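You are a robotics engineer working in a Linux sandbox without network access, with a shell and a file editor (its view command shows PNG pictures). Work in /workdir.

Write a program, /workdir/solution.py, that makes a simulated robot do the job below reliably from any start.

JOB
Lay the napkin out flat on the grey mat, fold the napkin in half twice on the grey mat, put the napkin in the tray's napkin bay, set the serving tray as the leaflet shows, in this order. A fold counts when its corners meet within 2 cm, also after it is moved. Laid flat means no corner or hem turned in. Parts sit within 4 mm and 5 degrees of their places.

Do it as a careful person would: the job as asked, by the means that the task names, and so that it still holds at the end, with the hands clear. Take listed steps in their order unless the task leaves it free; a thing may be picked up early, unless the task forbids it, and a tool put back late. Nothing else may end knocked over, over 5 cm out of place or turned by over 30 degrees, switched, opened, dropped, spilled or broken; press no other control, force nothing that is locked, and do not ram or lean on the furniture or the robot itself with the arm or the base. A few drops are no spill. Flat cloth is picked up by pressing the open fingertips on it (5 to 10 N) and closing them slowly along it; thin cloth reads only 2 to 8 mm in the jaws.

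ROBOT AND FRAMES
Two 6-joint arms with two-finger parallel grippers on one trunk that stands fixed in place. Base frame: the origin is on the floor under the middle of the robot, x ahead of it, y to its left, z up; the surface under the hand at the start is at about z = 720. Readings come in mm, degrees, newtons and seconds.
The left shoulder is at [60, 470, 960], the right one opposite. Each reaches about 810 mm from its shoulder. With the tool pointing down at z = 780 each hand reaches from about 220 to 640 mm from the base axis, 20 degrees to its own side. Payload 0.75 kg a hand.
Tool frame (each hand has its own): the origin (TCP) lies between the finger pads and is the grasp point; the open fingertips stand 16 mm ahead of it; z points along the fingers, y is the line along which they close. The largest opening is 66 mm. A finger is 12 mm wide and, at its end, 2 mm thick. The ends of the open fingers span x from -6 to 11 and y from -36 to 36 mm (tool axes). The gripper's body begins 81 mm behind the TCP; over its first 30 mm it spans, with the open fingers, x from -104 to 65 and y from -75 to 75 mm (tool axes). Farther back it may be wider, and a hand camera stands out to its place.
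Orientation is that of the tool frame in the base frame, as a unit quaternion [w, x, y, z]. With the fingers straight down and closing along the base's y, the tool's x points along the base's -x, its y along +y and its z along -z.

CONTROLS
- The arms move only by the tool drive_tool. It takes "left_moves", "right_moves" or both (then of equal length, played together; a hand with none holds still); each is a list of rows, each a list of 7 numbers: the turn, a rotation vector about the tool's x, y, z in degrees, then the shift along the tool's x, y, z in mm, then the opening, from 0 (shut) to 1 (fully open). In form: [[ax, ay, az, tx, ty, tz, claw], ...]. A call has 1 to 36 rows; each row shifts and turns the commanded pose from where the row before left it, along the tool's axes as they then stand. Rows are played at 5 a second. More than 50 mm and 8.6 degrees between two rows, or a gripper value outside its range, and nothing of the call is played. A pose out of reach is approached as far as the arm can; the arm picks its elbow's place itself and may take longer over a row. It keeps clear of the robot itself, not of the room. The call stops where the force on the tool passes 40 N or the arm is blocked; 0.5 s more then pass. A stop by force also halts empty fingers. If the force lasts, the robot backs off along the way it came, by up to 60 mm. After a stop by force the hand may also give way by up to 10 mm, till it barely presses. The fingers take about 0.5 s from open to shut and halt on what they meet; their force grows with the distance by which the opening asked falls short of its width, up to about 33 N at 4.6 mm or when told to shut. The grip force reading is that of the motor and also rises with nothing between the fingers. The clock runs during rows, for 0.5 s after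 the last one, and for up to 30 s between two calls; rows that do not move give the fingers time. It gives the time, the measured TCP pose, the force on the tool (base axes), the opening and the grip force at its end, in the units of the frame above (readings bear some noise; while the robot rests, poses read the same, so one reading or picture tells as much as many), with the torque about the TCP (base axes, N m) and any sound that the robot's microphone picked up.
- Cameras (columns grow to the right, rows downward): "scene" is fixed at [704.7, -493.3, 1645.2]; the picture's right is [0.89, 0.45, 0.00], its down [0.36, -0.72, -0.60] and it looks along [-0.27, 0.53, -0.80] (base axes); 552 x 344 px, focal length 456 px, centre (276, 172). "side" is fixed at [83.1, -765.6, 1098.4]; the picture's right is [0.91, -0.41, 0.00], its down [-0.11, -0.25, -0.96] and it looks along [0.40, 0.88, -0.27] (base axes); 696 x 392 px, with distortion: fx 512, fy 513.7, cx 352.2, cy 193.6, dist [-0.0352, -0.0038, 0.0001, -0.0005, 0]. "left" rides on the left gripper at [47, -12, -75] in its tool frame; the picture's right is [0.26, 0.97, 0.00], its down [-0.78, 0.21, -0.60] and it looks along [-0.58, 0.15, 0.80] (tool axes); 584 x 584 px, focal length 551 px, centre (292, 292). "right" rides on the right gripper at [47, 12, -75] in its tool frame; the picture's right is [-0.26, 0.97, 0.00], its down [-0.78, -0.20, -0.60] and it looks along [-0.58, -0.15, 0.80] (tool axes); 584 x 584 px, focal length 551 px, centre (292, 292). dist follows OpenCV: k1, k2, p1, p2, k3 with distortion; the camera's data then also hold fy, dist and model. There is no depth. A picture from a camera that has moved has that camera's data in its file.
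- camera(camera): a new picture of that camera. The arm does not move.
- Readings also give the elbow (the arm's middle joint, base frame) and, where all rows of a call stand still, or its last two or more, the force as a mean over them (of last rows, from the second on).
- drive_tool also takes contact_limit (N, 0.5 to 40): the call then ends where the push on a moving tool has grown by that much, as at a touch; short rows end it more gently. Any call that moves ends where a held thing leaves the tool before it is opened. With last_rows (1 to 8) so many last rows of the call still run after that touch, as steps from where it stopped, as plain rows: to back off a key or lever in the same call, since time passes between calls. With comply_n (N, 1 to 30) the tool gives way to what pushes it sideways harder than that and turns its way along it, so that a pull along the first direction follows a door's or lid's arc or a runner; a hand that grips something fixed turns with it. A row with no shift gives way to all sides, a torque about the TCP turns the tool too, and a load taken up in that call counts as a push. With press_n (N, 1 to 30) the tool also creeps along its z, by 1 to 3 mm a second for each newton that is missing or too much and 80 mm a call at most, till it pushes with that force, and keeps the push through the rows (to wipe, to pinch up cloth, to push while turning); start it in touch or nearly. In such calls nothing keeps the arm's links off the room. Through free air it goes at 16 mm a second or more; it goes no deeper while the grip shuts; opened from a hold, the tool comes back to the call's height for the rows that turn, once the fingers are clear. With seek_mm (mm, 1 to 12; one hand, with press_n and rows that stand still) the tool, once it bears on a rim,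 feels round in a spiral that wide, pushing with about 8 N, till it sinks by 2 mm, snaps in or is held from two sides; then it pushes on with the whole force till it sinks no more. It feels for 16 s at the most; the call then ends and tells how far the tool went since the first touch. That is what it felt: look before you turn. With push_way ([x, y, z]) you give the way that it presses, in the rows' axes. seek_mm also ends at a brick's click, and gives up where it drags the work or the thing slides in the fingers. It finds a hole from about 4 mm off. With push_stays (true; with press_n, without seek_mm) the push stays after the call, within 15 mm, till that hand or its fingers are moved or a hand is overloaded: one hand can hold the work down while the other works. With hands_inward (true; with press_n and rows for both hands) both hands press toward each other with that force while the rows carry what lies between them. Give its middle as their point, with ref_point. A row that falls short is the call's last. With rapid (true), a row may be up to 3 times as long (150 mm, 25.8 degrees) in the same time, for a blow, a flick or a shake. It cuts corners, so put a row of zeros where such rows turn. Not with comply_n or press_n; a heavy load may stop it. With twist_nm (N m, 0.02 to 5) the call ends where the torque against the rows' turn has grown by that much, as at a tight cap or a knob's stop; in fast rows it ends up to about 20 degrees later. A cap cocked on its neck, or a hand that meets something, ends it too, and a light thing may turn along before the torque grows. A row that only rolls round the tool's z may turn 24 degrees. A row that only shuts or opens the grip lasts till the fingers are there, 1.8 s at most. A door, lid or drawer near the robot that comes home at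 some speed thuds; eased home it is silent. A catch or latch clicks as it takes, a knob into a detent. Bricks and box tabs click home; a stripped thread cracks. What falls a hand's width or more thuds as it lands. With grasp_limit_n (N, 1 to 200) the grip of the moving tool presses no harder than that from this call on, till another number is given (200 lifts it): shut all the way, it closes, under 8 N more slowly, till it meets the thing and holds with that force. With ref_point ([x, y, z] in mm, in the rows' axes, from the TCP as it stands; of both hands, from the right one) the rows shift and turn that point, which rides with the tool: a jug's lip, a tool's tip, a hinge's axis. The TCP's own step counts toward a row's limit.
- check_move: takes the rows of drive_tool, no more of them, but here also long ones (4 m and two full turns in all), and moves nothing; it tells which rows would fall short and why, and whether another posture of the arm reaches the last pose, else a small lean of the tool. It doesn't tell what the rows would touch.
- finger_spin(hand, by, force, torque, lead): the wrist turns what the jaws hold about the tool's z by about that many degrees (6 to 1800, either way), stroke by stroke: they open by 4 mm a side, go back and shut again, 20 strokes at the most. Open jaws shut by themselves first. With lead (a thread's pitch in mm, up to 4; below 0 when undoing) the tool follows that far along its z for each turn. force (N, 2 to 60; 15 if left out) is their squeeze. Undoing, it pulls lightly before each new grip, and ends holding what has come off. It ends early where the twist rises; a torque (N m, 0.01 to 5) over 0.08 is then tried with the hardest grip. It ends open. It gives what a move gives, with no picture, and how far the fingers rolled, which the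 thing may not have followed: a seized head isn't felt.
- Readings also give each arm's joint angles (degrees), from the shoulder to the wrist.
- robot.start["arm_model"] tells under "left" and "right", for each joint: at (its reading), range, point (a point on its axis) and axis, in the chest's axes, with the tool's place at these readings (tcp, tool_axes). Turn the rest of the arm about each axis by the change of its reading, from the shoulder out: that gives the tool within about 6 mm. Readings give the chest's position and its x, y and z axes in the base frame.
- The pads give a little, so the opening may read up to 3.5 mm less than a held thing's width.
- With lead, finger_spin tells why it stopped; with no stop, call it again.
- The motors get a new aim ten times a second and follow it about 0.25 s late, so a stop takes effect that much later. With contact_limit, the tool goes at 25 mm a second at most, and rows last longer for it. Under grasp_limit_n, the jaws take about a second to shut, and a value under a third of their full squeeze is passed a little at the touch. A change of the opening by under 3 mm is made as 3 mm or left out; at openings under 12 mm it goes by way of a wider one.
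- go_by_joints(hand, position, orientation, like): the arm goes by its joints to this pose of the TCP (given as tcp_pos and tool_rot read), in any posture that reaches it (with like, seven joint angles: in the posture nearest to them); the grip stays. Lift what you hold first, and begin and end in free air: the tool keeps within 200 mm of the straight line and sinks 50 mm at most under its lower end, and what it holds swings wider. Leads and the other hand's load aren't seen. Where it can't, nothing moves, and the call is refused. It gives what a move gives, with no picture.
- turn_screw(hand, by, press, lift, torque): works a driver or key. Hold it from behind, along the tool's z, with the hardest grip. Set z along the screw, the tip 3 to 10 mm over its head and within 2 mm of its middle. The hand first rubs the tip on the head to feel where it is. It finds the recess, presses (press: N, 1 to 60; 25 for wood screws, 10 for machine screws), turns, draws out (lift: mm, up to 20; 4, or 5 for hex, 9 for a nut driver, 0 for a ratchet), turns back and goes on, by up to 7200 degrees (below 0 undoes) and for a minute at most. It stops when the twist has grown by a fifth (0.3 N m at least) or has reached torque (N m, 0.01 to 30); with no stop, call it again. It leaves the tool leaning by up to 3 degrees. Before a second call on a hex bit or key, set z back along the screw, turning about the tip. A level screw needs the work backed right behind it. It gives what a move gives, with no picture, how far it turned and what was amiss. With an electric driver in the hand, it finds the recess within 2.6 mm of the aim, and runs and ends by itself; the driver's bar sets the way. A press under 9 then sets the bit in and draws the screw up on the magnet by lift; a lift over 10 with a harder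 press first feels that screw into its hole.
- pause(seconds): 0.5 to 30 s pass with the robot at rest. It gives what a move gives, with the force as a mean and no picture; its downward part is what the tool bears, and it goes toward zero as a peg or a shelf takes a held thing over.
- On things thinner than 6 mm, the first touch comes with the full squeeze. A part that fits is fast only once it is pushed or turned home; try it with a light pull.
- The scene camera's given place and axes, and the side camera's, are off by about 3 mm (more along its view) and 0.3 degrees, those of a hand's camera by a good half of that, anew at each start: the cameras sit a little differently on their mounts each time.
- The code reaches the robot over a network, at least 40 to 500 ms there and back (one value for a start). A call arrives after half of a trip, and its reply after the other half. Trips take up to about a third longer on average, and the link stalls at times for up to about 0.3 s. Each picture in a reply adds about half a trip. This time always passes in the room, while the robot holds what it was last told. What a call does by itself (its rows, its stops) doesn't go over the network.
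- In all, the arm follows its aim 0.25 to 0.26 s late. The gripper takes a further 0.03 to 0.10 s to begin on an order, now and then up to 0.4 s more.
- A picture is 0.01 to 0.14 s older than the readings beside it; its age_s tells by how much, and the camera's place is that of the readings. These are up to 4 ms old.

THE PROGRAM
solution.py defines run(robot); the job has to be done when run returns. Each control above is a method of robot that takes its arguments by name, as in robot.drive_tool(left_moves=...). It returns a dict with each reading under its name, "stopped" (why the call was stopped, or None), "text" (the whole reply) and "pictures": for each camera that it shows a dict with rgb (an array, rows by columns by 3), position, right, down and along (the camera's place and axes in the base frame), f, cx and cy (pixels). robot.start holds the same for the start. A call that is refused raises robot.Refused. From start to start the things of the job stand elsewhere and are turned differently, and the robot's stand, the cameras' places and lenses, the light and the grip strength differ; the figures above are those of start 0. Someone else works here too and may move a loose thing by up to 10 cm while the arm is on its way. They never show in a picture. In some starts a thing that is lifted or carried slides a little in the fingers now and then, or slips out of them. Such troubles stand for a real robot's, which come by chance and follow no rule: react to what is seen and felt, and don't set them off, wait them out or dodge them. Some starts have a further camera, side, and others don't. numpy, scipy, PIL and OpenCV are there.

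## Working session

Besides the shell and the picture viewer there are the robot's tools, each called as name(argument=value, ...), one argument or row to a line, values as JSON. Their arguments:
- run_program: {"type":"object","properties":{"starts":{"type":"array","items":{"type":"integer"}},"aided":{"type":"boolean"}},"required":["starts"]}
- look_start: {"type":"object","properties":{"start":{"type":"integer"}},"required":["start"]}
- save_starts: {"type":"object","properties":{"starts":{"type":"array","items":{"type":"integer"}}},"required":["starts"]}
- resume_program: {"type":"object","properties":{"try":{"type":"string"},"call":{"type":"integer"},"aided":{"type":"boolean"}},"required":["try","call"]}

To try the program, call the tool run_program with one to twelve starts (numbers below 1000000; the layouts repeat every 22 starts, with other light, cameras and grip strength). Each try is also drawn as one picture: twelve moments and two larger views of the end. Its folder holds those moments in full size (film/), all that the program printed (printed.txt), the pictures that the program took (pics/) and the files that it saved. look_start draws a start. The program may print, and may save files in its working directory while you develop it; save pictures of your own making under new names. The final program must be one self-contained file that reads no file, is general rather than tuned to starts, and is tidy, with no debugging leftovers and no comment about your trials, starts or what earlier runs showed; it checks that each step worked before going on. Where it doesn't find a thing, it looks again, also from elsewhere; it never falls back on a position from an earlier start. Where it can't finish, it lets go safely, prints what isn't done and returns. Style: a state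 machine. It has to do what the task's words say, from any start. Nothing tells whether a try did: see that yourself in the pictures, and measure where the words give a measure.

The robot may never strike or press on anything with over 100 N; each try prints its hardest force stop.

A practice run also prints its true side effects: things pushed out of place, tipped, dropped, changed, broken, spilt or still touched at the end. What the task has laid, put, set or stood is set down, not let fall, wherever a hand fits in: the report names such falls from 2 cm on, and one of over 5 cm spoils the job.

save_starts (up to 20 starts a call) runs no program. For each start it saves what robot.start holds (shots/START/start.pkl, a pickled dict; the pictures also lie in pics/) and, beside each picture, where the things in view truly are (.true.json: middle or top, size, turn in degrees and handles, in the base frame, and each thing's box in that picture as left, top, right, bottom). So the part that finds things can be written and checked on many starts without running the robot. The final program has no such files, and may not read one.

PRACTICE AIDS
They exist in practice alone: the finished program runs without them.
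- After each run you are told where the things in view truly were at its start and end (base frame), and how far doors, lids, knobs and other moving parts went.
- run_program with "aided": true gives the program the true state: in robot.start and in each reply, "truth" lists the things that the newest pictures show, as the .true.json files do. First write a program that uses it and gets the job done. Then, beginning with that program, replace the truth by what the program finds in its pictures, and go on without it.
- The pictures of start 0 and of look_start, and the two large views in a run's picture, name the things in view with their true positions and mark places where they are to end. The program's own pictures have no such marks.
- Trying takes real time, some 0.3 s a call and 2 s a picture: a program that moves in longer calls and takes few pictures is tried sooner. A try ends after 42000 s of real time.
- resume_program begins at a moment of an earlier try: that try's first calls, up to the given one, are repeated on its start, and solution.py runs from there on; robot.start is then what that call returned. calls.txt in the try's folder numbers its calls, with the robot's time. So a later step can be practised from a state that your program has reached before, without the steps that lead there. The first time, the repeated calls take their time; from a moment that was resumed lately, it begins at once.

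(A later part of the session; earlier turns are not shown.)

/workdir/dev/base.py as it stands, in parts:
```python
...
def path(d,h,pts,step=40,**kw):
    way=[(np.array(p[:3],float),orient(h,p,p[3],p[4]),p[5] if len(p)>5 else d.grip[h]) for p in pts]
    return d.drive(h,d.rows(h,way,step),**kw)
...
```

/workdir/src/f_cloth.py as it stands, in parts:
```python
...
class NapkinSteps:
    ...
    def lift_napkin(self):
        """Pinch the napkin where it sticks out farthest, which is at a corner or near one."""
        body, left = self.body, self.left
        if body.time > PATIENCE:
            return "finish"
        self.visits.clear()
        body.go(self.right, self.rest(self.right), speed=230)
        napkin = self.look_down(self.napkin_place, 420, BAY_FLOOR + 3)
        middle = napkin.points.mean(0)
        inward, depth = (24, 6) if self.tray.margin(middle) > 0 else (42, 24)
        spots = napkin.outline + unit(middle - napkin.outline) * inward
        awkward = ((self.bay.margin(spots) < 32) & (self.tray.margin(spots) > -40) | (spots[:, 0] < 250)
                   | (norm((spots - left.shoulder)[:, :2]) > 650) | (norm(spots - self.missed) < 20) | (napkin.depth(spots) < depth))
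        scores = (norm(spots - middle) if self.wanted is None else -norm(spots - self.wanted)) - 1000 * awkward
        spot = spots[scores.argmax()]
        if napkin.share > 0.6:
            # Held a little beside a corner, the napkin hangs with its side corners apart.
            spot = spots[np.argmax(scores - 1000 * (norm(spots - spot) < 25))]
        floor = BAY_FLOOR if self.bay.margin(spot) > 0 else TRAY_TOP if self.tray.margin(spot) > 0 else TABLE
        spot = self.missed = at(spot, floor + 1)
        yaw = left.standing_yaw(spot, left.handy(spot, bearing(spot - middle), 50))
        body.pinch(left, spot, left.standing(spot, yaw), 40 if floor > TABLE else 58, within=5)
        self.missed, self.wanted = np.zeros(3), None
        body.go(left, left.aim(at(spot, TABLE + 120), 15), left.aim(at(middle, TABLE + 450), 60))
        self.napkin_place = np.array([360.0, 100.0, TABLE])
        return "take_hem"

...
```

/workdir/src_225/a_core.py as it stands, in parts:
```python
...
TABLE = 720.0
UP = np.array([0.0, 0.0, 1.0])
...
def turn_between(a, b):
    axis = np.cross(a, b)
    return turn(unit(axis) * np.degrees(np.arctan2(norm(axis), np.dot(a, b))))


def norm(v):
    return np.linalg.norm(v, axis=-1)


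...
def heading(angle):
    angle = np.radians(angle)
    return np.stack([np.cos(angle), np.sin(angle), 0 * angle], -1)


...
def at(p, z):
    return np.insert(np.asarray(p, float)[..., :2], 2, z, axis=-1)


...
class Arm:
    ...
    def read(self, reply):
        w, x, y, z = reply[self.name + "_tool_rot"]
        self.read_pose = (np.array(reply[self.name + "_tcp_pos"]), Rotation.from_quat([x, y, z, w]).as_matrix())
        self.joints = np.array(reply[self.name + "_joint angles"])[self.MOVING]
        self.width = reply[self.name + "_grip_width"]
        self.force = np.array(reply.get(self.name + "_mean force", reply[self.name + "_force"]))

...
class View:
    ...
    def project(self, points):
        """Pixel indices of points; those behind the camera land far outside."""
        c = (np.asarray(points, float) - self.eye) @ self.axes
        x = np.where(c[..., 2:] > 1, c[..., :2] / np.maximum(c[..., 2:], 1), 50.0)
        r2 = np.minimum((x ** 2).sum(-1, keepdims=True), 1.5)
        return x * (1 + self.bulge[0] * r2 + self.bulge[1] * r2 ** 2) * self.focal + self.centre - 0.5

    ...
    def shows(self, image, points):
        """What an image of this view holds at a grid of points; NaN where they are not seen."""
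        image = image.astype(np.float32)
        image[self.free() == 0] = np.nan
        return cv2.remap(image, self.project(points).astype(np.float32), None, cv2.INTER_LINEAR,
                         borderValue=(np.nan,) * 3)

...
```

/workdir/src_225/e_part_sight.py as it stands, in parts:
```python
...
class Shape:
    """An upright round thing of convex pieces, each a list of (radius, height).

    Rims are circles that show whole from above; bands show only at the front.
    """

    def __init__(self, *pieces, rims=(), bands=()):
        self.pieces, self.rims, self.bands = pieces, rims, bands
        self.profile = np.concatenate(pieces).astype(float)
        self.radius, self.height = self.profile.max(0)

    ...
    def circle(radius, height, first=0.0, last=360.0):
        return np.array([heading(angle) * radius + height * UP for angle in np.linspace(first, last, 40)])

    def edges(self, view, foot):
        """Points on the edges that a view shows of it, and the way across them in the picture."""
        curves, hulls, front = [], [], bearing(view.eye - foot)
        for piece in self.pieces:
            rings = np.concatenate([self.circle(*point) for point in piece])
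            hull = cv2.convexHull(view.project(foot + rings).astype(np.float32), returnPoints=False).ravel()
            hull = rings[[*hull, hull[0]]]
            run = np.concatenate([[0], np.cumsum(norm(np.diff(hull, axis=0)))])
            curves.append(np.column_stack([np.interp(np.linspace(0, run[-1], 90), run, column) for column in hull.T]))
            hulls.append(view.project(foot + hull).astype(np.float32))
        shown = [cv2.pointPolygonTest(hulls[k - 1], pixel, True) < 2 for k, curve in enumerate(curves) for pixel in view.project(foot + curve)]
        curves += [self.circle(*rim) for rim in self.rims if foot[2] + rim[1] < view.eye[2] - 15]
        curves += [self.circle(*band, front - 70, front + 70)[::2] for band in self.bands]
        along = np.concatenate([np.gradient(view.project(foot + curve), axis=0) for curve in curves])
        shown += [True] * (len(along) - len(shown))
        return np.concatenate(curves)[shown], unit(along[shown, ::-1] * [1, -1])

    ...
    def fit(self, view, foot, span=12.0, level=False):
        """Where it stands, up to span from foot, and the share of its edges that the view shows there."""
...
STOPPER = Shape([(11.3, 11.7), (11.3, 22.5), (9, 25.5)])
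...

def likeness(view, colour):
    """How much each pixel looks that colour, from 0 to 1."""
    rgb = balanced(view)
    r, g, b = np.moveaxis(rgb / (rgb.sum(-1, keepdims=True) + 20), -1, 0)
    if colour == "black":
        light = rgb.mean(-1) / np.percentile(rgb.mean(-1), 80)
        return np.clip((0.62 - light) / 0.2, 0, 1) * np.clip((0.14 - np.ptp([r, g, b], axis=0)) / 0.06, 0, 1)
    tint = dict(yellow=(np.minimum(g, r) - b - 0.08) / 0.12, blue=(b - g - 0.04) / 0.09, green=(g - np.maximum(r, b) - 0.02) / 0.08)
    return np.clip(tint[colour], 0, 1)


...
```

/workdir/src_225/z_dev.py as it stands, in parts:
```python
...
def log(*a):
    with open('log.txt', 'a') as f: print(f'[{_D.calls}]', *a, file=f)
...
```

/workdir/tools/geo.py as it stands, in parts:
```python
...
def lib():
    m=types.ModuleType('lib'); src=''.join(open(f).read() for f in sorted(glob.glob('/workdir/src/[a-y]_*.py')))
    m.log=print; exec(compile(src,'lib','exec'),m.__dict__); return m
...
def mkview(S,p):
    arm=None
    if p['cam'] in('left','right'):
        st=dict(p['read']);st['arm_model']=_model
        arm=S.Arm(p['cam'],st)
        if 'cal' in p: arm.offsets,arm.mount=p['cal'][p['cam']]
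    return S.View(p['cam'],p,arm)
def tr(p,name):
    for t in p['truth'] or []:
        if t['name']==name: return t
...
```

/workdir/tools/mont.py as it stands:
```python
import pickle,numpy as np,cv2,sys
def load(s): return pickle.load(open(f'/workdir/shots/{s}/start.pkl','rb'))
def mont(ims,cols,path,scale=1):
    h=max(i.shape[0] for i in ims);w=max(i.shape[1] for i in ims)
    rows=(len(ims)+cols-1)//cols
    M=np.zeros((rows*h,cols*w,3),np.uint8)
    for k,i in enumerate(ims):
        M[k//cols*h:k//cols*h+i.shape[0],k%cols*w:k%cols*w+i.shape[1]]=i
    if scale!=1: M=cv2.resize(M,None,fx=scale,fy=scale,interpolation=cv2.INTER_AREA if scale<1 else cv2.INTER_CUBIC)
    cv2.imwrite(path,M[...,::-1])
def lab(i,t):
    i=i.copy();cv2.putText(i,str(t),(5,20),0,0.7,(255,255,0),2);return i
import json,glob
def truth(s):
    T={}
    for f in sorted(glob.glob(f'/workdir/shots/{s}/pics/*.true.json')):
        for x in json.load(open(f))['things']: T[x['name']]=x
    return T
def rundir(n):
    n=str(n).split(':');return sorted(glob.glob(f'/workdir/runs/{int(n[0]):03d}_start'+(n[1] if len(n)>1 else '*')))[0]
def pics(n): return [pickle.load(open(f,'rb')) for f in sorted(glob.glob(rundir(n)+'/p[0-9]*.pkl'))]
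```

```bash
cd /workdir; awk '/verify oregano/{f=1} f{print; n++} n>62{exit}' runs/225_start439/log.txt | cut -c1-170; grep -h "found yellow" runs/2[12]*/log.txt runs/176*/log.txt | cut -d"'" -f2 | tr '\n' ' '; grep -h "verify" runs/21[45]*/log.txt runs/225*/log.txt | sed -E 's/.*verify ([a-z]+ [a-z]+) .*proud ([-0-9.]+) ([0-9.]+).*tilt., ([0-9]+).*/\1 \3 t\4/' | awk '{k=$2; a[k]=a[k]" "$3"/"$4} END{for(k in a) print k, a[k]}' | cut -c1-900
```

```text
[517]    verify oregano pot [-2.   3.8  0.8] proud 1.9 0.92 ('TRUE', array([  1.5,   0.6, -14. ]), 'tilt', 0, [437.0, 91.0])
[517] == choose_way t=852.5 real=1913
[517] == aim_at_seat t=852.5 real=1913
[519]    seat left [-1.4  3.  -1.7] 1.0
[519] == take_part t=854.8 real=1915
[519]    move pepper pot left lean 35 rolls (-20, -20) cost 19 rise 46 to [569.9   2.1 726. ] strength 32
[521]    part [0.  0.3 0. ] 0.93 [2.  2.4 0. ]
[526]    grasp w 43.2 in hand [19.7 -0.9 35.6] want [19.  -0.1 37. ]
[527] == carry_part t=865.1 real=1925
[529]    carried fit [-0.7 -0.8  0.5] 0.79 true [-0.9  4.9  0.2] 1 w 43.2
[529] == seat_part t=869.4 real=1931
[531]       hover 2 [-1.1  0.4 -0.9]
[532]       hover -1 [-2.1  1.7 -6.7]
[532]       over [-2.1  1.7 -6.7]
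[533]       down [ 4.1 -4.6 14.1] [-8.8  7.6 15. ]
[534]       push 4 [ 1.9 -1.7 -0.1] [-13.6  12.6   9.4]
[535]       above 14.3
[538]       hover 1 [-1.5  1.5 -5.7]
[539]       hover -1 [-0.2 -0.4 -3.5]
[539]       over [-0.2 -0.4 -3.5]
[540]       down [0.5 0.4 2.5] [-11.    9.5   4.4]
[541]       push 4 [ 0.2 -0.4 -0.1] [-7.5  6.4  6.2]
[542]       above 2.9
[543]       push 8 [ 0.5 -0.3 -0.2] [-9.2  7.2 10.7]
[544]       left 2.7
[546] == check_part t=895.1 real=1982
[548]    verify pepper pot [-1.3  3.2  1.1] proud 2.8 0.9 ('TRUE', array([ -0.9,  -0.1, -14. ]), 'tilt', 0, [439.0, 90.0])
[548] == choose_way t=897.6 real=1985
[548] == take_part t=897.6 real=1985
[548]    move oil cruet right lean 20 rolls (0, 0) cost 2 rise 36 to [ 274. -118.  720.] strength 12
[551]    part [-0.4 -0.3  0. ] 0.93 [2.6 4.7 0.5]
[556]    grasp w 42.5 in hand [19.7  1.1 58.8] want [17.5  0.2 56.8]
[557] == carry_part t=912.0 real=1998
[559]    carried fit [-1.7 -0.7 -0. ] 0.86 true [ 1.8  3.2 -0.6] 0 w 42.5
[559] == stand_part t=916.6 real=2004
[561]       hover 34 [ 0.3  1.3 11.2]
[562]       hover 11 [0.  0.  0.9]
[562]       over [0.  0.  0.9]
[563]       down [-0.5  0.3  1.8] [-1.  -1.6 11.8]
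[564]       push 3 [0.1 0.  0. ] [-1.1 -2.7 14.6]
[565]       push 5 [0.  0.1 0.1] [ 1.3 -1.5 13.7]
[568] == choose_way t=928.4 real=2017
[568] == aim_at_seat t=928.4 real=2018
[571]    seat left [-1.9  1.7 -1.2] 1.0
[571] == take_part t=934.7 real=2023
[571]    move oil cruet left lean 15 rolls (0, -20) cost 7 rise 86 to [559.8 195.  726. ] strength 32
[573]    part [-1.3 -3.2 -0.4] 0.95 [2.1 0.6 0.1]
[578]    grasp w 43.0 in hand [14.2 -2.9 59.4] want [13.2 -0.4 58.2]
[579] == carry_part t=945.6 real=2033
[581]    carried fit [-1.5 -0.9  0.4] 0.93 true [-1.2  3.2  0.3] 1 w 43.0
[581] == seat_part t=951.0 real=2040
[583]       hover 9 [0.4 1.2 6.7]
[584]       hover 7 [-1.2 -0.2 -1.7]
[584]       over [-1.2 -0.2 -1.7]
[585]       down [ 0.5 -1.6  1.5] [-9.6  5.4  6.3]
[586]       push 4 [ 1.9 -0.9 -0.1] [-3.2  3.1 10.7]
[587]       above 1.7
[588]       push 8 [ 1.  -0.6 -0.8] [-3.3  2.3 17.5]
[589]       left 1.3
[591] == check_part t=966.0 real=2060
[593]    verify oil cruet [0.2 0.9 0.1] proud 1.2 0.99 ('TRUE', array([  1.2,  -1. , -14.5]), 'tilt', 0, [440.0, 90.0])
[593] == choose_way t=968.1 real=2062
[593] == take_part t=968.1 real=2063
0.99/0.79 0.97/0.78 0.97/0.78 0.90/0.73 1.00/0.82 0.96/0.82 0.97/0.82 0.97/0.82 0.97/0.82 0.97/0.77 1.00/0.81 1.00/0.71 0.99/0.81 0.97/0.82 0.97/0.81 1.00/0.81 0.97/0.75 0.94/0.74 0.81/0.67 0.97/0.78 1.00/0.72 0.97/0.71 0.97/0.72 0.97/0.71 0.97/0.71 1.00/0.71 1.00/0.70 0.96/0.72 0.96/0.71 1.00/0.81 0.99/0.82 1.00/0.81 1.00/0.83 1.00/0.81 1.00/0.83 1.00/0.83 1.00/0.82 1.00/0.83 1.00/0.83 1.00/0.82 1.00/0.83 1.00/0.83 0.97/0.79 0.97/0.80 0.99/0.77 1.00/0.78 [341]    found yellow stopper []  [345]    found yellow stopper []  0.95/0.60 [377]    found yellow stopper []  [381]    found yellow stopper []  0.93/0.60 [411]    found yellow stopper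 []  [415]    found yellow stopper []  0.94/0.60 1.00/0.82 0.99/0.82 0.99/0.82 0.96/0.75 0.97/0.81 0.97/0.79 0.99/0.78 0.90/0.68 0.90/0.69 0.90/0.68 0.97/0.75 0.96/0.75 0.99/0.75 0.97/0.74 0.99/0.76 0.97/0.78 0.97/0.76 0.97/0.77 0.95/0.77 0.97/0.77 lid  1.0/t0 1.0/t0 0.98/t0 1.0/t0 1.0/t0 0.99/t0 1.0/t0 1.0/t0 0.98/t0 1.0/t0 1.0/t0 0.98/t0 1.0/t0 1.0/t0 0.99/t0 1.0/t0 1.0/t0 0.99/t0 1.0/t0 0.99/t0 0.79/t0 1.0/t0 0.99/t0 0.82/t0 1.0/t0 1.0/t0 1.0/t0 1.0/t0 1.0/t0 0.97/t0 0.97/t0 1.0/t0 0.97/t0 1.0/t0 1.0/t0 0.96/t0 0.96/t0 1.0/t0 0.97/t0 0.96/t0 0.99/t0 0.96/t0 1.0/t0 1.0/t0 0.93/t0 1.0/t0 0.99/t0 1.0/t0 1.0/t0 0.99/t0 0.98/t0 0.93/t0 1.0/t0 0.99/t0 1.0/t0 1.0/t0 1.0/t0 1.0/t0 1.0/t0 0.99/t0 1.0/t0 0.99/t0 1.0/t0 1.0/t0 0.97/t0 0.97/t0 1.0/t0 1.0/t0 1.0/t0 1.0/t0 1.0/t0 1.0/t0 1.0/t0 0.99/t0 0.97/t0 1.0/t0 0.98/t0 0.96/t0 0.99/t0
cruet  0.97/t0 0.94/t0 0.94/t0 0.99/t0 0.98/t0 0.98/t0 0.94/t0 0.96/t0 0.97/t0 0.94/t0 0.98/t0 0.99/t0 0.99/t0 0.99/t0
stopper  1.0/t1 0.97/t1 1.0/t1 1.0/t0 1.0/t0 1.0/t0 1.0/t0 0.86/t0 0.86/t0 1.0/t0 1.0/t0 0.88/t1 0.88/t1 1.0/t1 1.0/t1 1.0/t1 1.0/t0 1.0/t0 0.94/t16 0.99/t0 0.96/t0 0.99/t1 1.0/t0 1.0/t0 0.94/t1 0.94/t1 1.0/t0 1.0/t0 0.76/t93 0.73/t93 0.78/t115 0.77/t115
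pot  0.9/t0 0.9/t0 0.92/t0 0.9/t0 0.92/t0 0.94/t0 0.91/t0 0.96/t0 0.94/t0 0.97/t0 0.97/t0 0.92/t0 0.91/t0 0.98/t0 0.96/t0 0.9/t0 0.95/t0 0.95/t0 0.9/t0 0.9/t0 0.93/t0 0.89/t0 0.91/t0 0.92/t0 0.99/t0 0.99/t0 0.99/t0 0.9/t0 0.94/t0 0.98/t0 0.99/t0 0.96/t0 0.95/t0 0.98/t0 0.95/t0 0.92/t0 0.97/t0 0.99/t0 0.97/t0 0.92/t0 0.92/t0 0.9/t0 0.7/t18 0.67/t18 0.67/t18 0.68/t18 0.7/t18 0.68/t18 0.66/t18 0.65/t18 0.65/t18
```

```bash
cd /workdir/tools; python3 - <<'E'
from geo import *
ims=[]
for p in pics('225:439'):
    if 515<=p['calls']<=549:
        print(p['calls'],p['tag'],[(n,tr(p,n) and (tr(p,n)['centre'],tr(p,n).get('tilt'))) for n in ('oregano pot','salt pot','pepper pot','serving tray')])
        if p['calls'] in (519,529,548): ims.append(lab(p['rgb'][::-1,::-1].copy(),str(p['calls'])))
mont(ims,3,'/workdir/view/m.png')
E
```

```text
517 inspect! [('oregano pot', ([565.0, 66.0, 749.0], 0)), ('salt pot', ([559.0, 130.0, 749.0], 0)), ('pepper pot', ([308.0, -151.0, 743.0], 0)), ('serving tray', ([437.0, 91.0, 730.0], 0))]
519 inspect! [('oregano pot', ([565.0, 66.0, 749.0], 0)), ('salt pot', ([559.0, 130.0, 749.0], 0)), ('pepper pot', ([308.0, -151.0, 743.0], 0)), ('serving tray', ([437.0, 91.0, 730.0], 0))]
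521 part! [('oregano pot', ([565.0, 66.0, 749.0], 0)), ('salt pot', ([559.0, 130.0, 749.0], 0)), ('pepper pot', ([308.0, -151.0, 743.0], 0)), ('serving tray', ([437.0, 91.0, 730.0], 0))]
527 held! [('oregano pot', ([565.0, 66.0, 749.0], 0)), ('salt pot', ([559.0, 130.0, 749.0], 0)), ('pepper pot', ([309.0, -151.0, 743.0], 0)), ('serving tray', ([437.0, 91.0, 730.0], 0))]
529 carried! [('oregano pot', ([565.0, 66.0, 749.0], 0)), ('salt pot', ([559.0, 130.0, 749.0], 0)), ('pepper pot', ([567.0, 3.0, 791.0], 1)), ('serving tray', ([437.0, 91.0, 730.0], 0))]
548 inspect! [('oregano pot', ([564.0, 68.0, 754.0], 18)), ('salt pot', ([561.0, 129.0, 749.0], 0)), ('pepper pot', ([568.0, 0.0, 749.0], 0)), ('serving tray', ([439.0, 90.0, 730.0], 0))]
```

View /workdir/view/m.png

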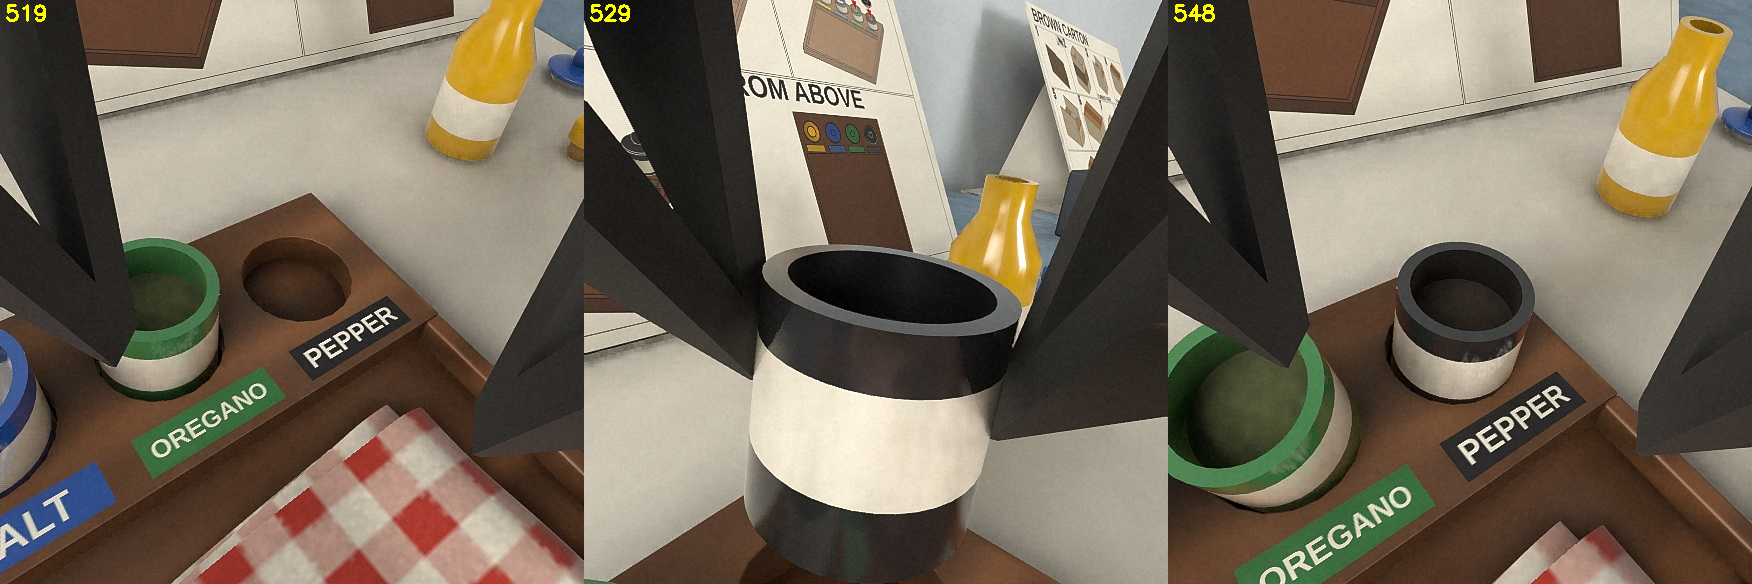

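```bash
cd /workdir; python3 - <<'E'
import sys;sys.path.insert(0,'/workdir/tools'); from ed import *
sub(E,'''    """An upright round thing of convex pieces, each a list of (radius, height).
''','''    """A round thing of convex pieces, each a list of (radius, height) along its axis.
''')
sub(E,'''rims=(), bands=()):
        self.pieces, self.rims, self.bands = pieces, rims, bands''','''rims=(), bands=(), axis=UP):
        self.pieces, self.rims, self.bands, self.axes = pieces, rims, bands, turn_between(UP, axis)''')
sub(E,'''for point in piece])
''','''for point in piece]) @ self.axes.T
''')
sub(E,'''def likeness(''','''def lying_stopper(view, spot):
    """The middle of the head of a stopper that lies near a spot, the way from its plug to its top, and the share of its edges that shows."""
    axes = heading(np.arange(0, 360, 10))
    heads, shares = zip(*[Shape([(5.8, -17), (6.5, -7)], [(11.3, -6), (11.3, 5), (9, 8)], axis=axis)
                          .fit(view, at(spot, TABLE + 11.3), 12, level=True) for axis in axes])
    best = ndimage.uniform_filter1d(shares, 3, mode="wrap").argmax()
    log('   lying', np.round(np.array(shares) * 100).astype(int).tolist())  #D
    return heads[best], axes[best], shares[best]


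def likeness(''')
E
cd tools; python3 - <<'E'
from geo import *
import time
S=lib();ims=[]
for p in pics('225:436'):
    t=tr(p,'yellow stopper')
    if 660<=p['calls']<=700 and t and p['tag'] in('part!','parts!'):
        V=mkview(S,p);c=np.array(t['centre']);u=V.project(c)
        if not (40<u[0]<544 and 40<u[1]<544): continue
        print(p['calls'],p['tag'],{k:v for k,v in t.items() if k not in('box','name')},round(S.norm(V.eye-c)))
        t0=time.time();h,a,s=S.lying_stopper(V,c+[3,3,0]);print(h,a,s,time.time()-t0,'standing',S.STOPPER.fit(V,S.at(c,720),14,level=True))
        sh=S.Shape([(5.8, -17), (6.5, -7)], [(11.3, -6), (11.3, 5), (9, 8)], axis=a);pts=V.project(h+sh.edges(V,h)[0])
        r=int(32*551/S.norm(V.eye-c));u=V.project(h).astype(int);pad=cv2.copyMakeBorder(p['rgb'],r,r,r,r,0);im=cv2.resize(pad[u[1]:u[1]+2*r,u[0]:u[0]+2*r],(400,400),interpolation=2)
        for q in (pts[::3]-u+r+.5)*400/(2*r): cv2.circle(im,(int(q[0]),int(q[1])),1,(0,0,255),-1)
        ims.append(lab(im[::-1,::-1].copy(),str(p['calls'])))
mont(ims,4,'/workdir/view/m.png')
E
```

```text
681 parts! {'centre': [557.0, -7.0, 731.0], 'size': [23.0, 23.0, 26.0], 'yaw': 21.0, 'tilt': 93, 'foot_top_z': [715.0, 748.0]} 525
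   lying [83, 81, 75, 101, 95, 96, 97, 83, 87, 82, 48, 69, 75, 66, 43, 76, 79, 92, 94, 47, 42, 65, 74, 83, 97, 96, 100, 100, 88, 92, 94, 97, 95, 89, 93, 93]
[558.9  -5.1 731.3] [-0.17 -0.98  0.  ] 1.0 1.3569037914276123 standing (array([555.,  -1., 720.]), np.float64(1.0222222222222221))
683 parts! {'centre': [557.0, -7.0, 731.0], 'size': [23.0, 23.0, 26.0], 'yaw': 21.0, 'tilt': 93, 'foot_top_z': [715.0, 748.0]} 444
   lying [93, 91, 91, 93, 79, 97, 98, 94, 77, 83, 70, 74, 72, 89, 83, 95, 94, 95, 96, 96, 98, 98, 90, 92, 90, 91, 97, 100, 100, 100, 94, 95, 98, 93, 99, 94]
[564.   -3.1 731.3] [ 0.17 -0.98  0.  ] 1.0 1.2923212051391602 standing (array([559.,  -3., 720.]), np.float64(0.9777777777777777))
685 parts! {'centre': [557.0, -7.0, 731.0], 'size': [23.0, 23.0, 26.0], 'yaw': 21.0, 'tilt': 93, 'foot_top_z': [715.0, 748.0]} 465
   lying [95, 97, 96, 96, 100, 99, 96, 97, 98, 93, 82, 71, 85, 83, 84, 85, 84, 95, 93, 94, 93, 91, 98, 100, 100, 99, 99, 99, 100, 97, 97, 94, 96, 99, 97, 95]
[560.9  -8.  731.3] [-0.5  -0.87  0.  ] 1.0 1.2135646343231201 standing (array([559.9,  -9. , 720. ]), np.float64(1.0))
687 parts! {'centre': [557.0, -7.0, 731.0], 'size': [23.0, 23.0, 26.0], 'yaw': 21.0, 'tilt': 93, 'foot_top_z': [715.0, 748.0]} 530
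   lying [97, 95, 99, 98, 97, 99, 98, 95, 98, 93, 65, 71, 87, 86, 81, 89, 95, 95, 98, 99, 97, 98, 100, 100, 100, 100, 98, 96, 100, 100, 97, 98, 94, 94, 98, 99]
[560.9  -9.1 731.3] [-0.64 -0.77  0.  ] 1.0 1.2708978652954102 standing (array([557. ,  -4.1, 720. ]), np.float64(1.0))
694 part! {'centre': [557.0, -7.0, 731.0], 'size': [23.0, 23.0, 26.0], 'yaw': 21.0, 'tilt': 93, 'foot_top_z': [715.0, 748.0]} 155
   lying [75, 68, 66, 69, 68, 75, 62, 76, 68, 81, 92, 75, 73, 80, 83, 89, 81, 66, 66, 63, 66, 66, 61, 79, 81, 77, 80, 77, 89, 79, 68, 76, 82, 74, 81, 78]
[562.9  -4.  731.3] [-0.87  0.5   0.  ] 0.8878504672897196 1.9020895957946777 standing (array([557.9,  -3. , 720. ]), np.float64(0.8666666666666667))
```

View /workdir/view/m.png

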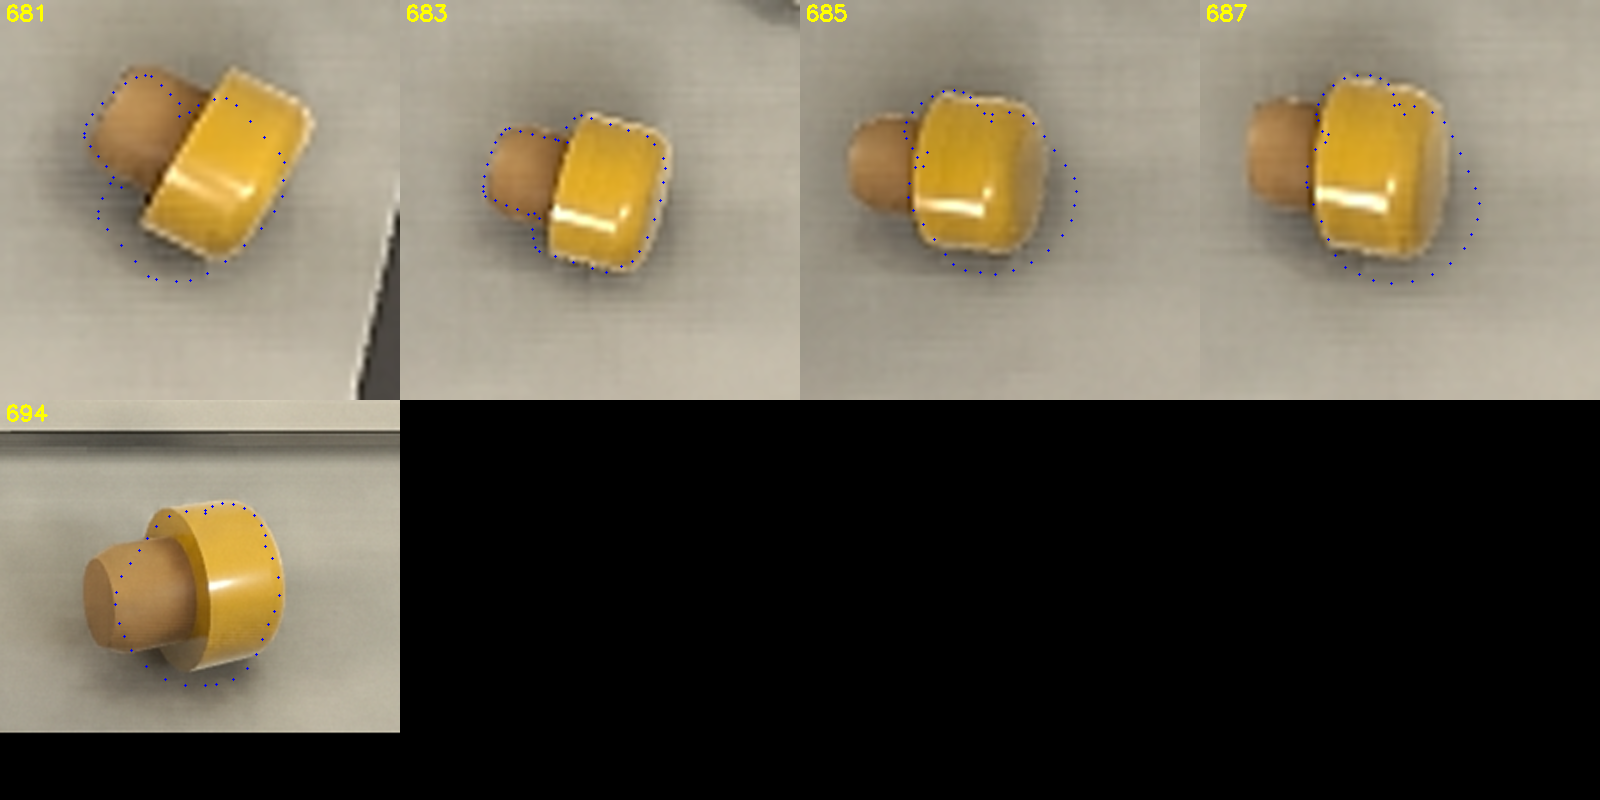

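```bash
cd /workdir/tools; python3 - <<'E'
from geo import *
for p in pics('225:436'):
    t=tr(p,'yellow stopper')
    if 655<=p['calls']<=681 and t: print(p['calls'],p['tag'],t['centre'],t['tilt'],t['yaw'],p['read'].get('time'))
for r in ['214','215','225','176','168']:
  for d in sorted(glob.glob(f'/workdir/runs/{r}_start*')):
    no=int(d.split('start')[1]);L=open(d+'/log.txt').read()
    if '== take_part' not in L: continue
    ev=[l for l in L.split('\n') if '!! take_part' in l]
    print(r,no,[e[:70] for e in ev][:3])
E
cd ..; grep -h -A1 "move yellow stopper" runs/2[12]*/log.txt | grep " part " | awk -F']' '{print $3}' | awk '{printf $1" "}'; grep -h -A3 "move yellow stopper" runs/2[12]*/log.txt | grep -c "grasp w"; grep -h -A5 "move yellow stopper" runs/2[12]*/log.txt | grep "carried" | cut -c1-100
```

```text
658 inspect! [572.0, -83.0, 733.0] 0 -58.0 1062.7
661 part! [572.0, -83.0, 733.0] 0 -58.0 1070.3
667 held! [557.0, -7.0, 731.0] 93 21.0 1076.8
672 tray! [557.0, -7.0, 731.0] 93 21.0 1086.7
674 tray! [557.0, -7.0, 731.0] 93 21.0 1088.1
677 tray! [557.0, -7.0, 731.0] 93 21.0 1094.4
679 tray! [557.0, -7.0, 731.0] 93 21.0 1095.9
681 parts! [557.0, -7.0, 731.0] 93 21.0 1098.7
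214 46 ['[570] !! take_part the yellow stopper is not where it was']
214 47 []
214 48 []
214 49 ['[297] !! take_part the salt pot is not where it was']
214 72 []
214 73 ['[389] !! take_part the salt pot is not where it was']
215 452 []
215 453 []
215 458 []
215 460 []
225 423 ['[436] !! take_part the oregano pot is not where it was']
225 426 []
225 436 ['[669] !! take_part the fingers did not get the yellow stopper']
225 439 []
176 0 []
176 1 ['[99] !! take_part the salt pot is not where it was']
176 10 ['[72] !! take_part the fingers did not get the salt pot']
176 12 ['[246] !! take_part the fingers did not get the black lid']
176 13 ['[215] !! take_part the blue lid is not where it was']
176 18 []
176 3 []
176 4 ['[189] !! take_part the pepper pot is not where it was']
176 8 ['[107] !! take_part the oregano pot is not where it was', '[128] !! take_part the oregano pot is not where it was', '[150] !! take_part the oregano pot is not where it was']
176 9 []
168 0 []
168 10 []
168 12 []
168 18 ['[64] !! take_part the salt pot is not where it was']
168 3 []
168 9 []
1.0 0.0 0.98 1.0 1.0 1.0 1.0 1.0 1.0 1.0 1.0 1.0 1.0 1.0 1.0 1.0 1.0 1.0 0.97 1.0 1.0 1.0 1.0 1.0 1.0 0.71 25
[556]    carried fit [-0.6 -1.1  1.9] 0.97 true [6.  4.3 0.2] 0 w 20.9
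[599]    carried fit [ 1.7 -1.6 -9.5] 0.93 true [6.6 5.3 0.3] 0 w 21.2
[621]    carried fit [-1.2  0.2 -0.8] 0.99 true [0.3 7.1 0.9] 0 w 20.9
[533]    carried fit [-0.2 -0.6  1.2] 0.99 true [-1.3  0.5 -1.2] 1 w 20.9
[555]    carried fit [-0.1  1.   0.2] 1.0 true [-0.1 -0.1 -0.6] 0 w 21.7
[649]    carried fit [-2.   0.4  3.4] 0.97 true [3.3 0.9 1.3] 1 w 20.4
[671]    carried fit [-1.5  0.9  0.7] 0.98 true [ 3.  -2.4  1.8] 1 w 20.9
[591]    carried fit [-0.8  0.3  0.8] 0.99 true [-6.8 -1.3 -0.1] 1 w 21.1
[563]    carried fit [2.5 0.1 5.2] 0.94 true [12.4  2.  -0.2] 2 w 20.4
[585]    carried fit [-1.6  0.7  2.6] 0.87 true [11.5 -1.5  1. ] 2 w 20.1
[613]    carried fit [ 0.8  0.5 -1.5] 1.0 true [ 1.1 -3.3 -0.4] 1 w 21.3
[635]    carried fit [-0.7  0.2  0. ] 1.0 true [ 6.8 -6.6 -2.3] 2 w 21.3
[266]    carried fit [-0.2 -0.2  4.9] 0.97 true [ 4.3  3.8 -0.8] 0 w 20.6
[288]    carried fit [-0.9  0.1 -0.4] 1.0 true [3.9 7.3 0.7] 1 w 21.4
[309]    carried fit [-0.4  0.2  0.1] 1.0 true [ 0.5 -1.3 -0.2] 2 w 20.8
[331]    carried fit [-0.6  0.4 -0.6] 0.99 true [ 0.5 -0.7 -2.1] 1 w 21.3
[338]    carried fit [-0.7 -0.1  0.3] 0.98 true [ 5.7  2.1 -0.8] 0 w 20.7
[360]    carried fit [ 2.6  1.3 -5.1] 0.89 true [ 3.5  6.  -5.6] 0 w 19.8
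[304]    carried fit [-1.   0.2  0.4] 0.86 true [6.9 1.3 2.3] 1 w 20.5
[326]    carried fit [-2.6  0.3 -0.7] 1.0 true [4.3 5.2 2.9] 1 w 21.3
[685]    carried fit [-1.4  0.7  1.2] 1.0 true [-6.1 -0.6 -0.7] 1 w 21.4
[582]    carried fit [-0.8 -0.5  1.3] 0.98 true [-5.3 -0.6  1.6] 2 w 20.9
[604]    carried fit [-1.4  0.8  2.1] 0.99 true [-3.7  0.4 -0.2] 1 w 20.6
[702]    carried fit [ 8.1  4.3 -7.1] 0.6 true [ 2.6  6.8 -3.9] 94 w 23.6
```

```bash
cd /workdir; python3 - <<'E'
s=open('src/a_core.py').read()
import re
for n in ['facing','turn_between','posture','reaches','line','overlooking','poised','strength']:
    m=re.search(r'\n( *)def '+n+r'\(.*?(?=\n\n\1(def |@|class )|\n\n\n)',s,re.S);print(m.group(0))
E
```

```text
def facing(yaw, lean=0.0, side=0.0):
    """Tool axes with the fingers down and closing across yaw, then leaning toward it and to its left."""
    return turn(0, 0, yaw) @ turn(side, -lean, 0) @ FINGERS_DOWN

def turn_between(a, b):
    axis = np.cross(a, b)
    return turn(unit(axis) * np.degrees(np.arctan2(norm(axis), np.dot(a, b))))

    def posture(self, p, R):
        """The joint angles for a pose close to the present one."""
        q = self.solve(p, R, self.joints)
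        if q is None:
            raise Trouble(f"the {self.name} hand cannot reach {np.round(p)}")
        return q

    def reaches(self, p, R, spare=1.0):
        q, margin = self.solve(p, R), spare * np.array([2, 2, 2, 5, 5, 5])
        if q is None or not 23 + margin[2] < q[2] < 155 - margin[2]:
            return False
        hand = p + self.HAND[:, :3] @ R.T
        if np.any(norm(np.maximum(np.abs(hand) - self.BENCH, 0)) < self.HAND[:, 3] + 4 * spare) or p[0] < 190 and p[2] < 880:
            return False
        q = q - self.offsets
        return bool(np.all(q > self.limits[:, 0] + margin) and np.all(q < self.limits[:, 1] - margin))

    def line(self, first, p, R):
        """Joint angles that take the TCP straight from a posture to a pose, without swinging the wrist over."""
        last = self.solve(p, R)
        if last is None:
            raise Trouble(f"the {self.name} hand cannot reach {np.round(p)}")
        ends = np.array([[*place, *self.stance(place, axes)] for place, axes in (self.chain(first)[:2], (p, R))])
        keys = np.linspace(*ends, 13)
        try:
            q = [first]
            for key in keys[1:-1]:
                q.append(self.solve(key[:3], self.nearest_attitude(key[:3], *key[3:], spare=0.0), q[-1]))
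            q = np.array(q + [self.solve(p, R, q[-1])])
            steps = np.abs(np.diff(q[:, 3:], axis=0))
            if (steps.max() < 40 and np.abs(q[:, 3]).max() < 140 and np.abs(q[:, 5]).max() < 174
                    and steps[np.abs(q[1:, 4]) < 8, 0].sum() < 6):
                return q
        except Trouble:
            pass
        if abs(last[4]) < 3:
            last[3], last[5] = first[3], np.clip(last[3] + last[5] - first[3], -ROLL, ROLL)
        q = np.linspace(first, last, 13)
        share = np.concatenate([[0], np.cumsum(np.clip(np.abs(q[1:, 4] + q[:-1, 4]) / 2 - 6, 0.01, 15))])
        rolled = first[3] + (last[3] - first[3]) * share / share[-1]
        q[:, 3], q[:, 5] = rolled, np.clip(q[:, 5] + q[:, 3] - rolled, -174, 174)
        for joints, key in zip(q[1:-1], keys[1:-1]):
            for _ in range(4):
                here, _, axes, places = self.chain(joints)
                step = np.linalg.lstsq(np.cross(axes[:3], here - places[:3]).T, key[:3] - here, rcond=0.05)[0]
                joints[:3] = np.clip(joints[:3] + np.clip(np.degrees(step), -15, 15), [-170, -100, 25], [170, 68, 153])
        return q

    def overlooking(self, spot, height, rolls=(0,)):
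        """A stop from which the camera looks down at a spot, as steeply as the arm allows with one of the rolls."""
        out = heading(self.azimuth(spot))
        ways = [(slant, share, roll) for slant in range(0, 66, 3) for share in (1.0, 0.88, 0.76) for roll in rolls]
        for slant, share, roll in sorted(ways, key=lambda way: way[0] - 200 * way[1] + abs(way[2]) / 30):
            stop = self.sighting(spot + height * share * (turn(np.cross(out, UP) * slant) @ UP), spot, bearing(out) + roll)
            if stop:
                return stop
        raise Trouble(f"the {self.name} camera cannot look at {np.round(spot)}")

    def poised(self, spot, R, opening=None):
        """A stop with the fingertips on a spot, leaning away from R as little as the reach demands."""
        out = np.cross(heading(self.azimuth(spot)), UP)
        for lean in sorted(range(-30, 61, 2), key=abs):
            axes = turn(out * lean) @ R
            if self.reaches(spot - axes[:, 2] * TIP, axes, 1.5):
                return spot - axes[:, 2] * TIP, axes, opening
        raise Trouble(f"the {self.name} hand cannot reach {np.round(spot)}")

    def strength(self, p, R):
        """How hard the hand can press down in a pose before a joint is sent to its limit."""
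        q = self.solve(p, R)
        return next((newtons for newtons in range(32, 0, -4) if self.reaches(*self.chain(q + self.yielding(q, newtons))[:2], 0.3)), 0)
```

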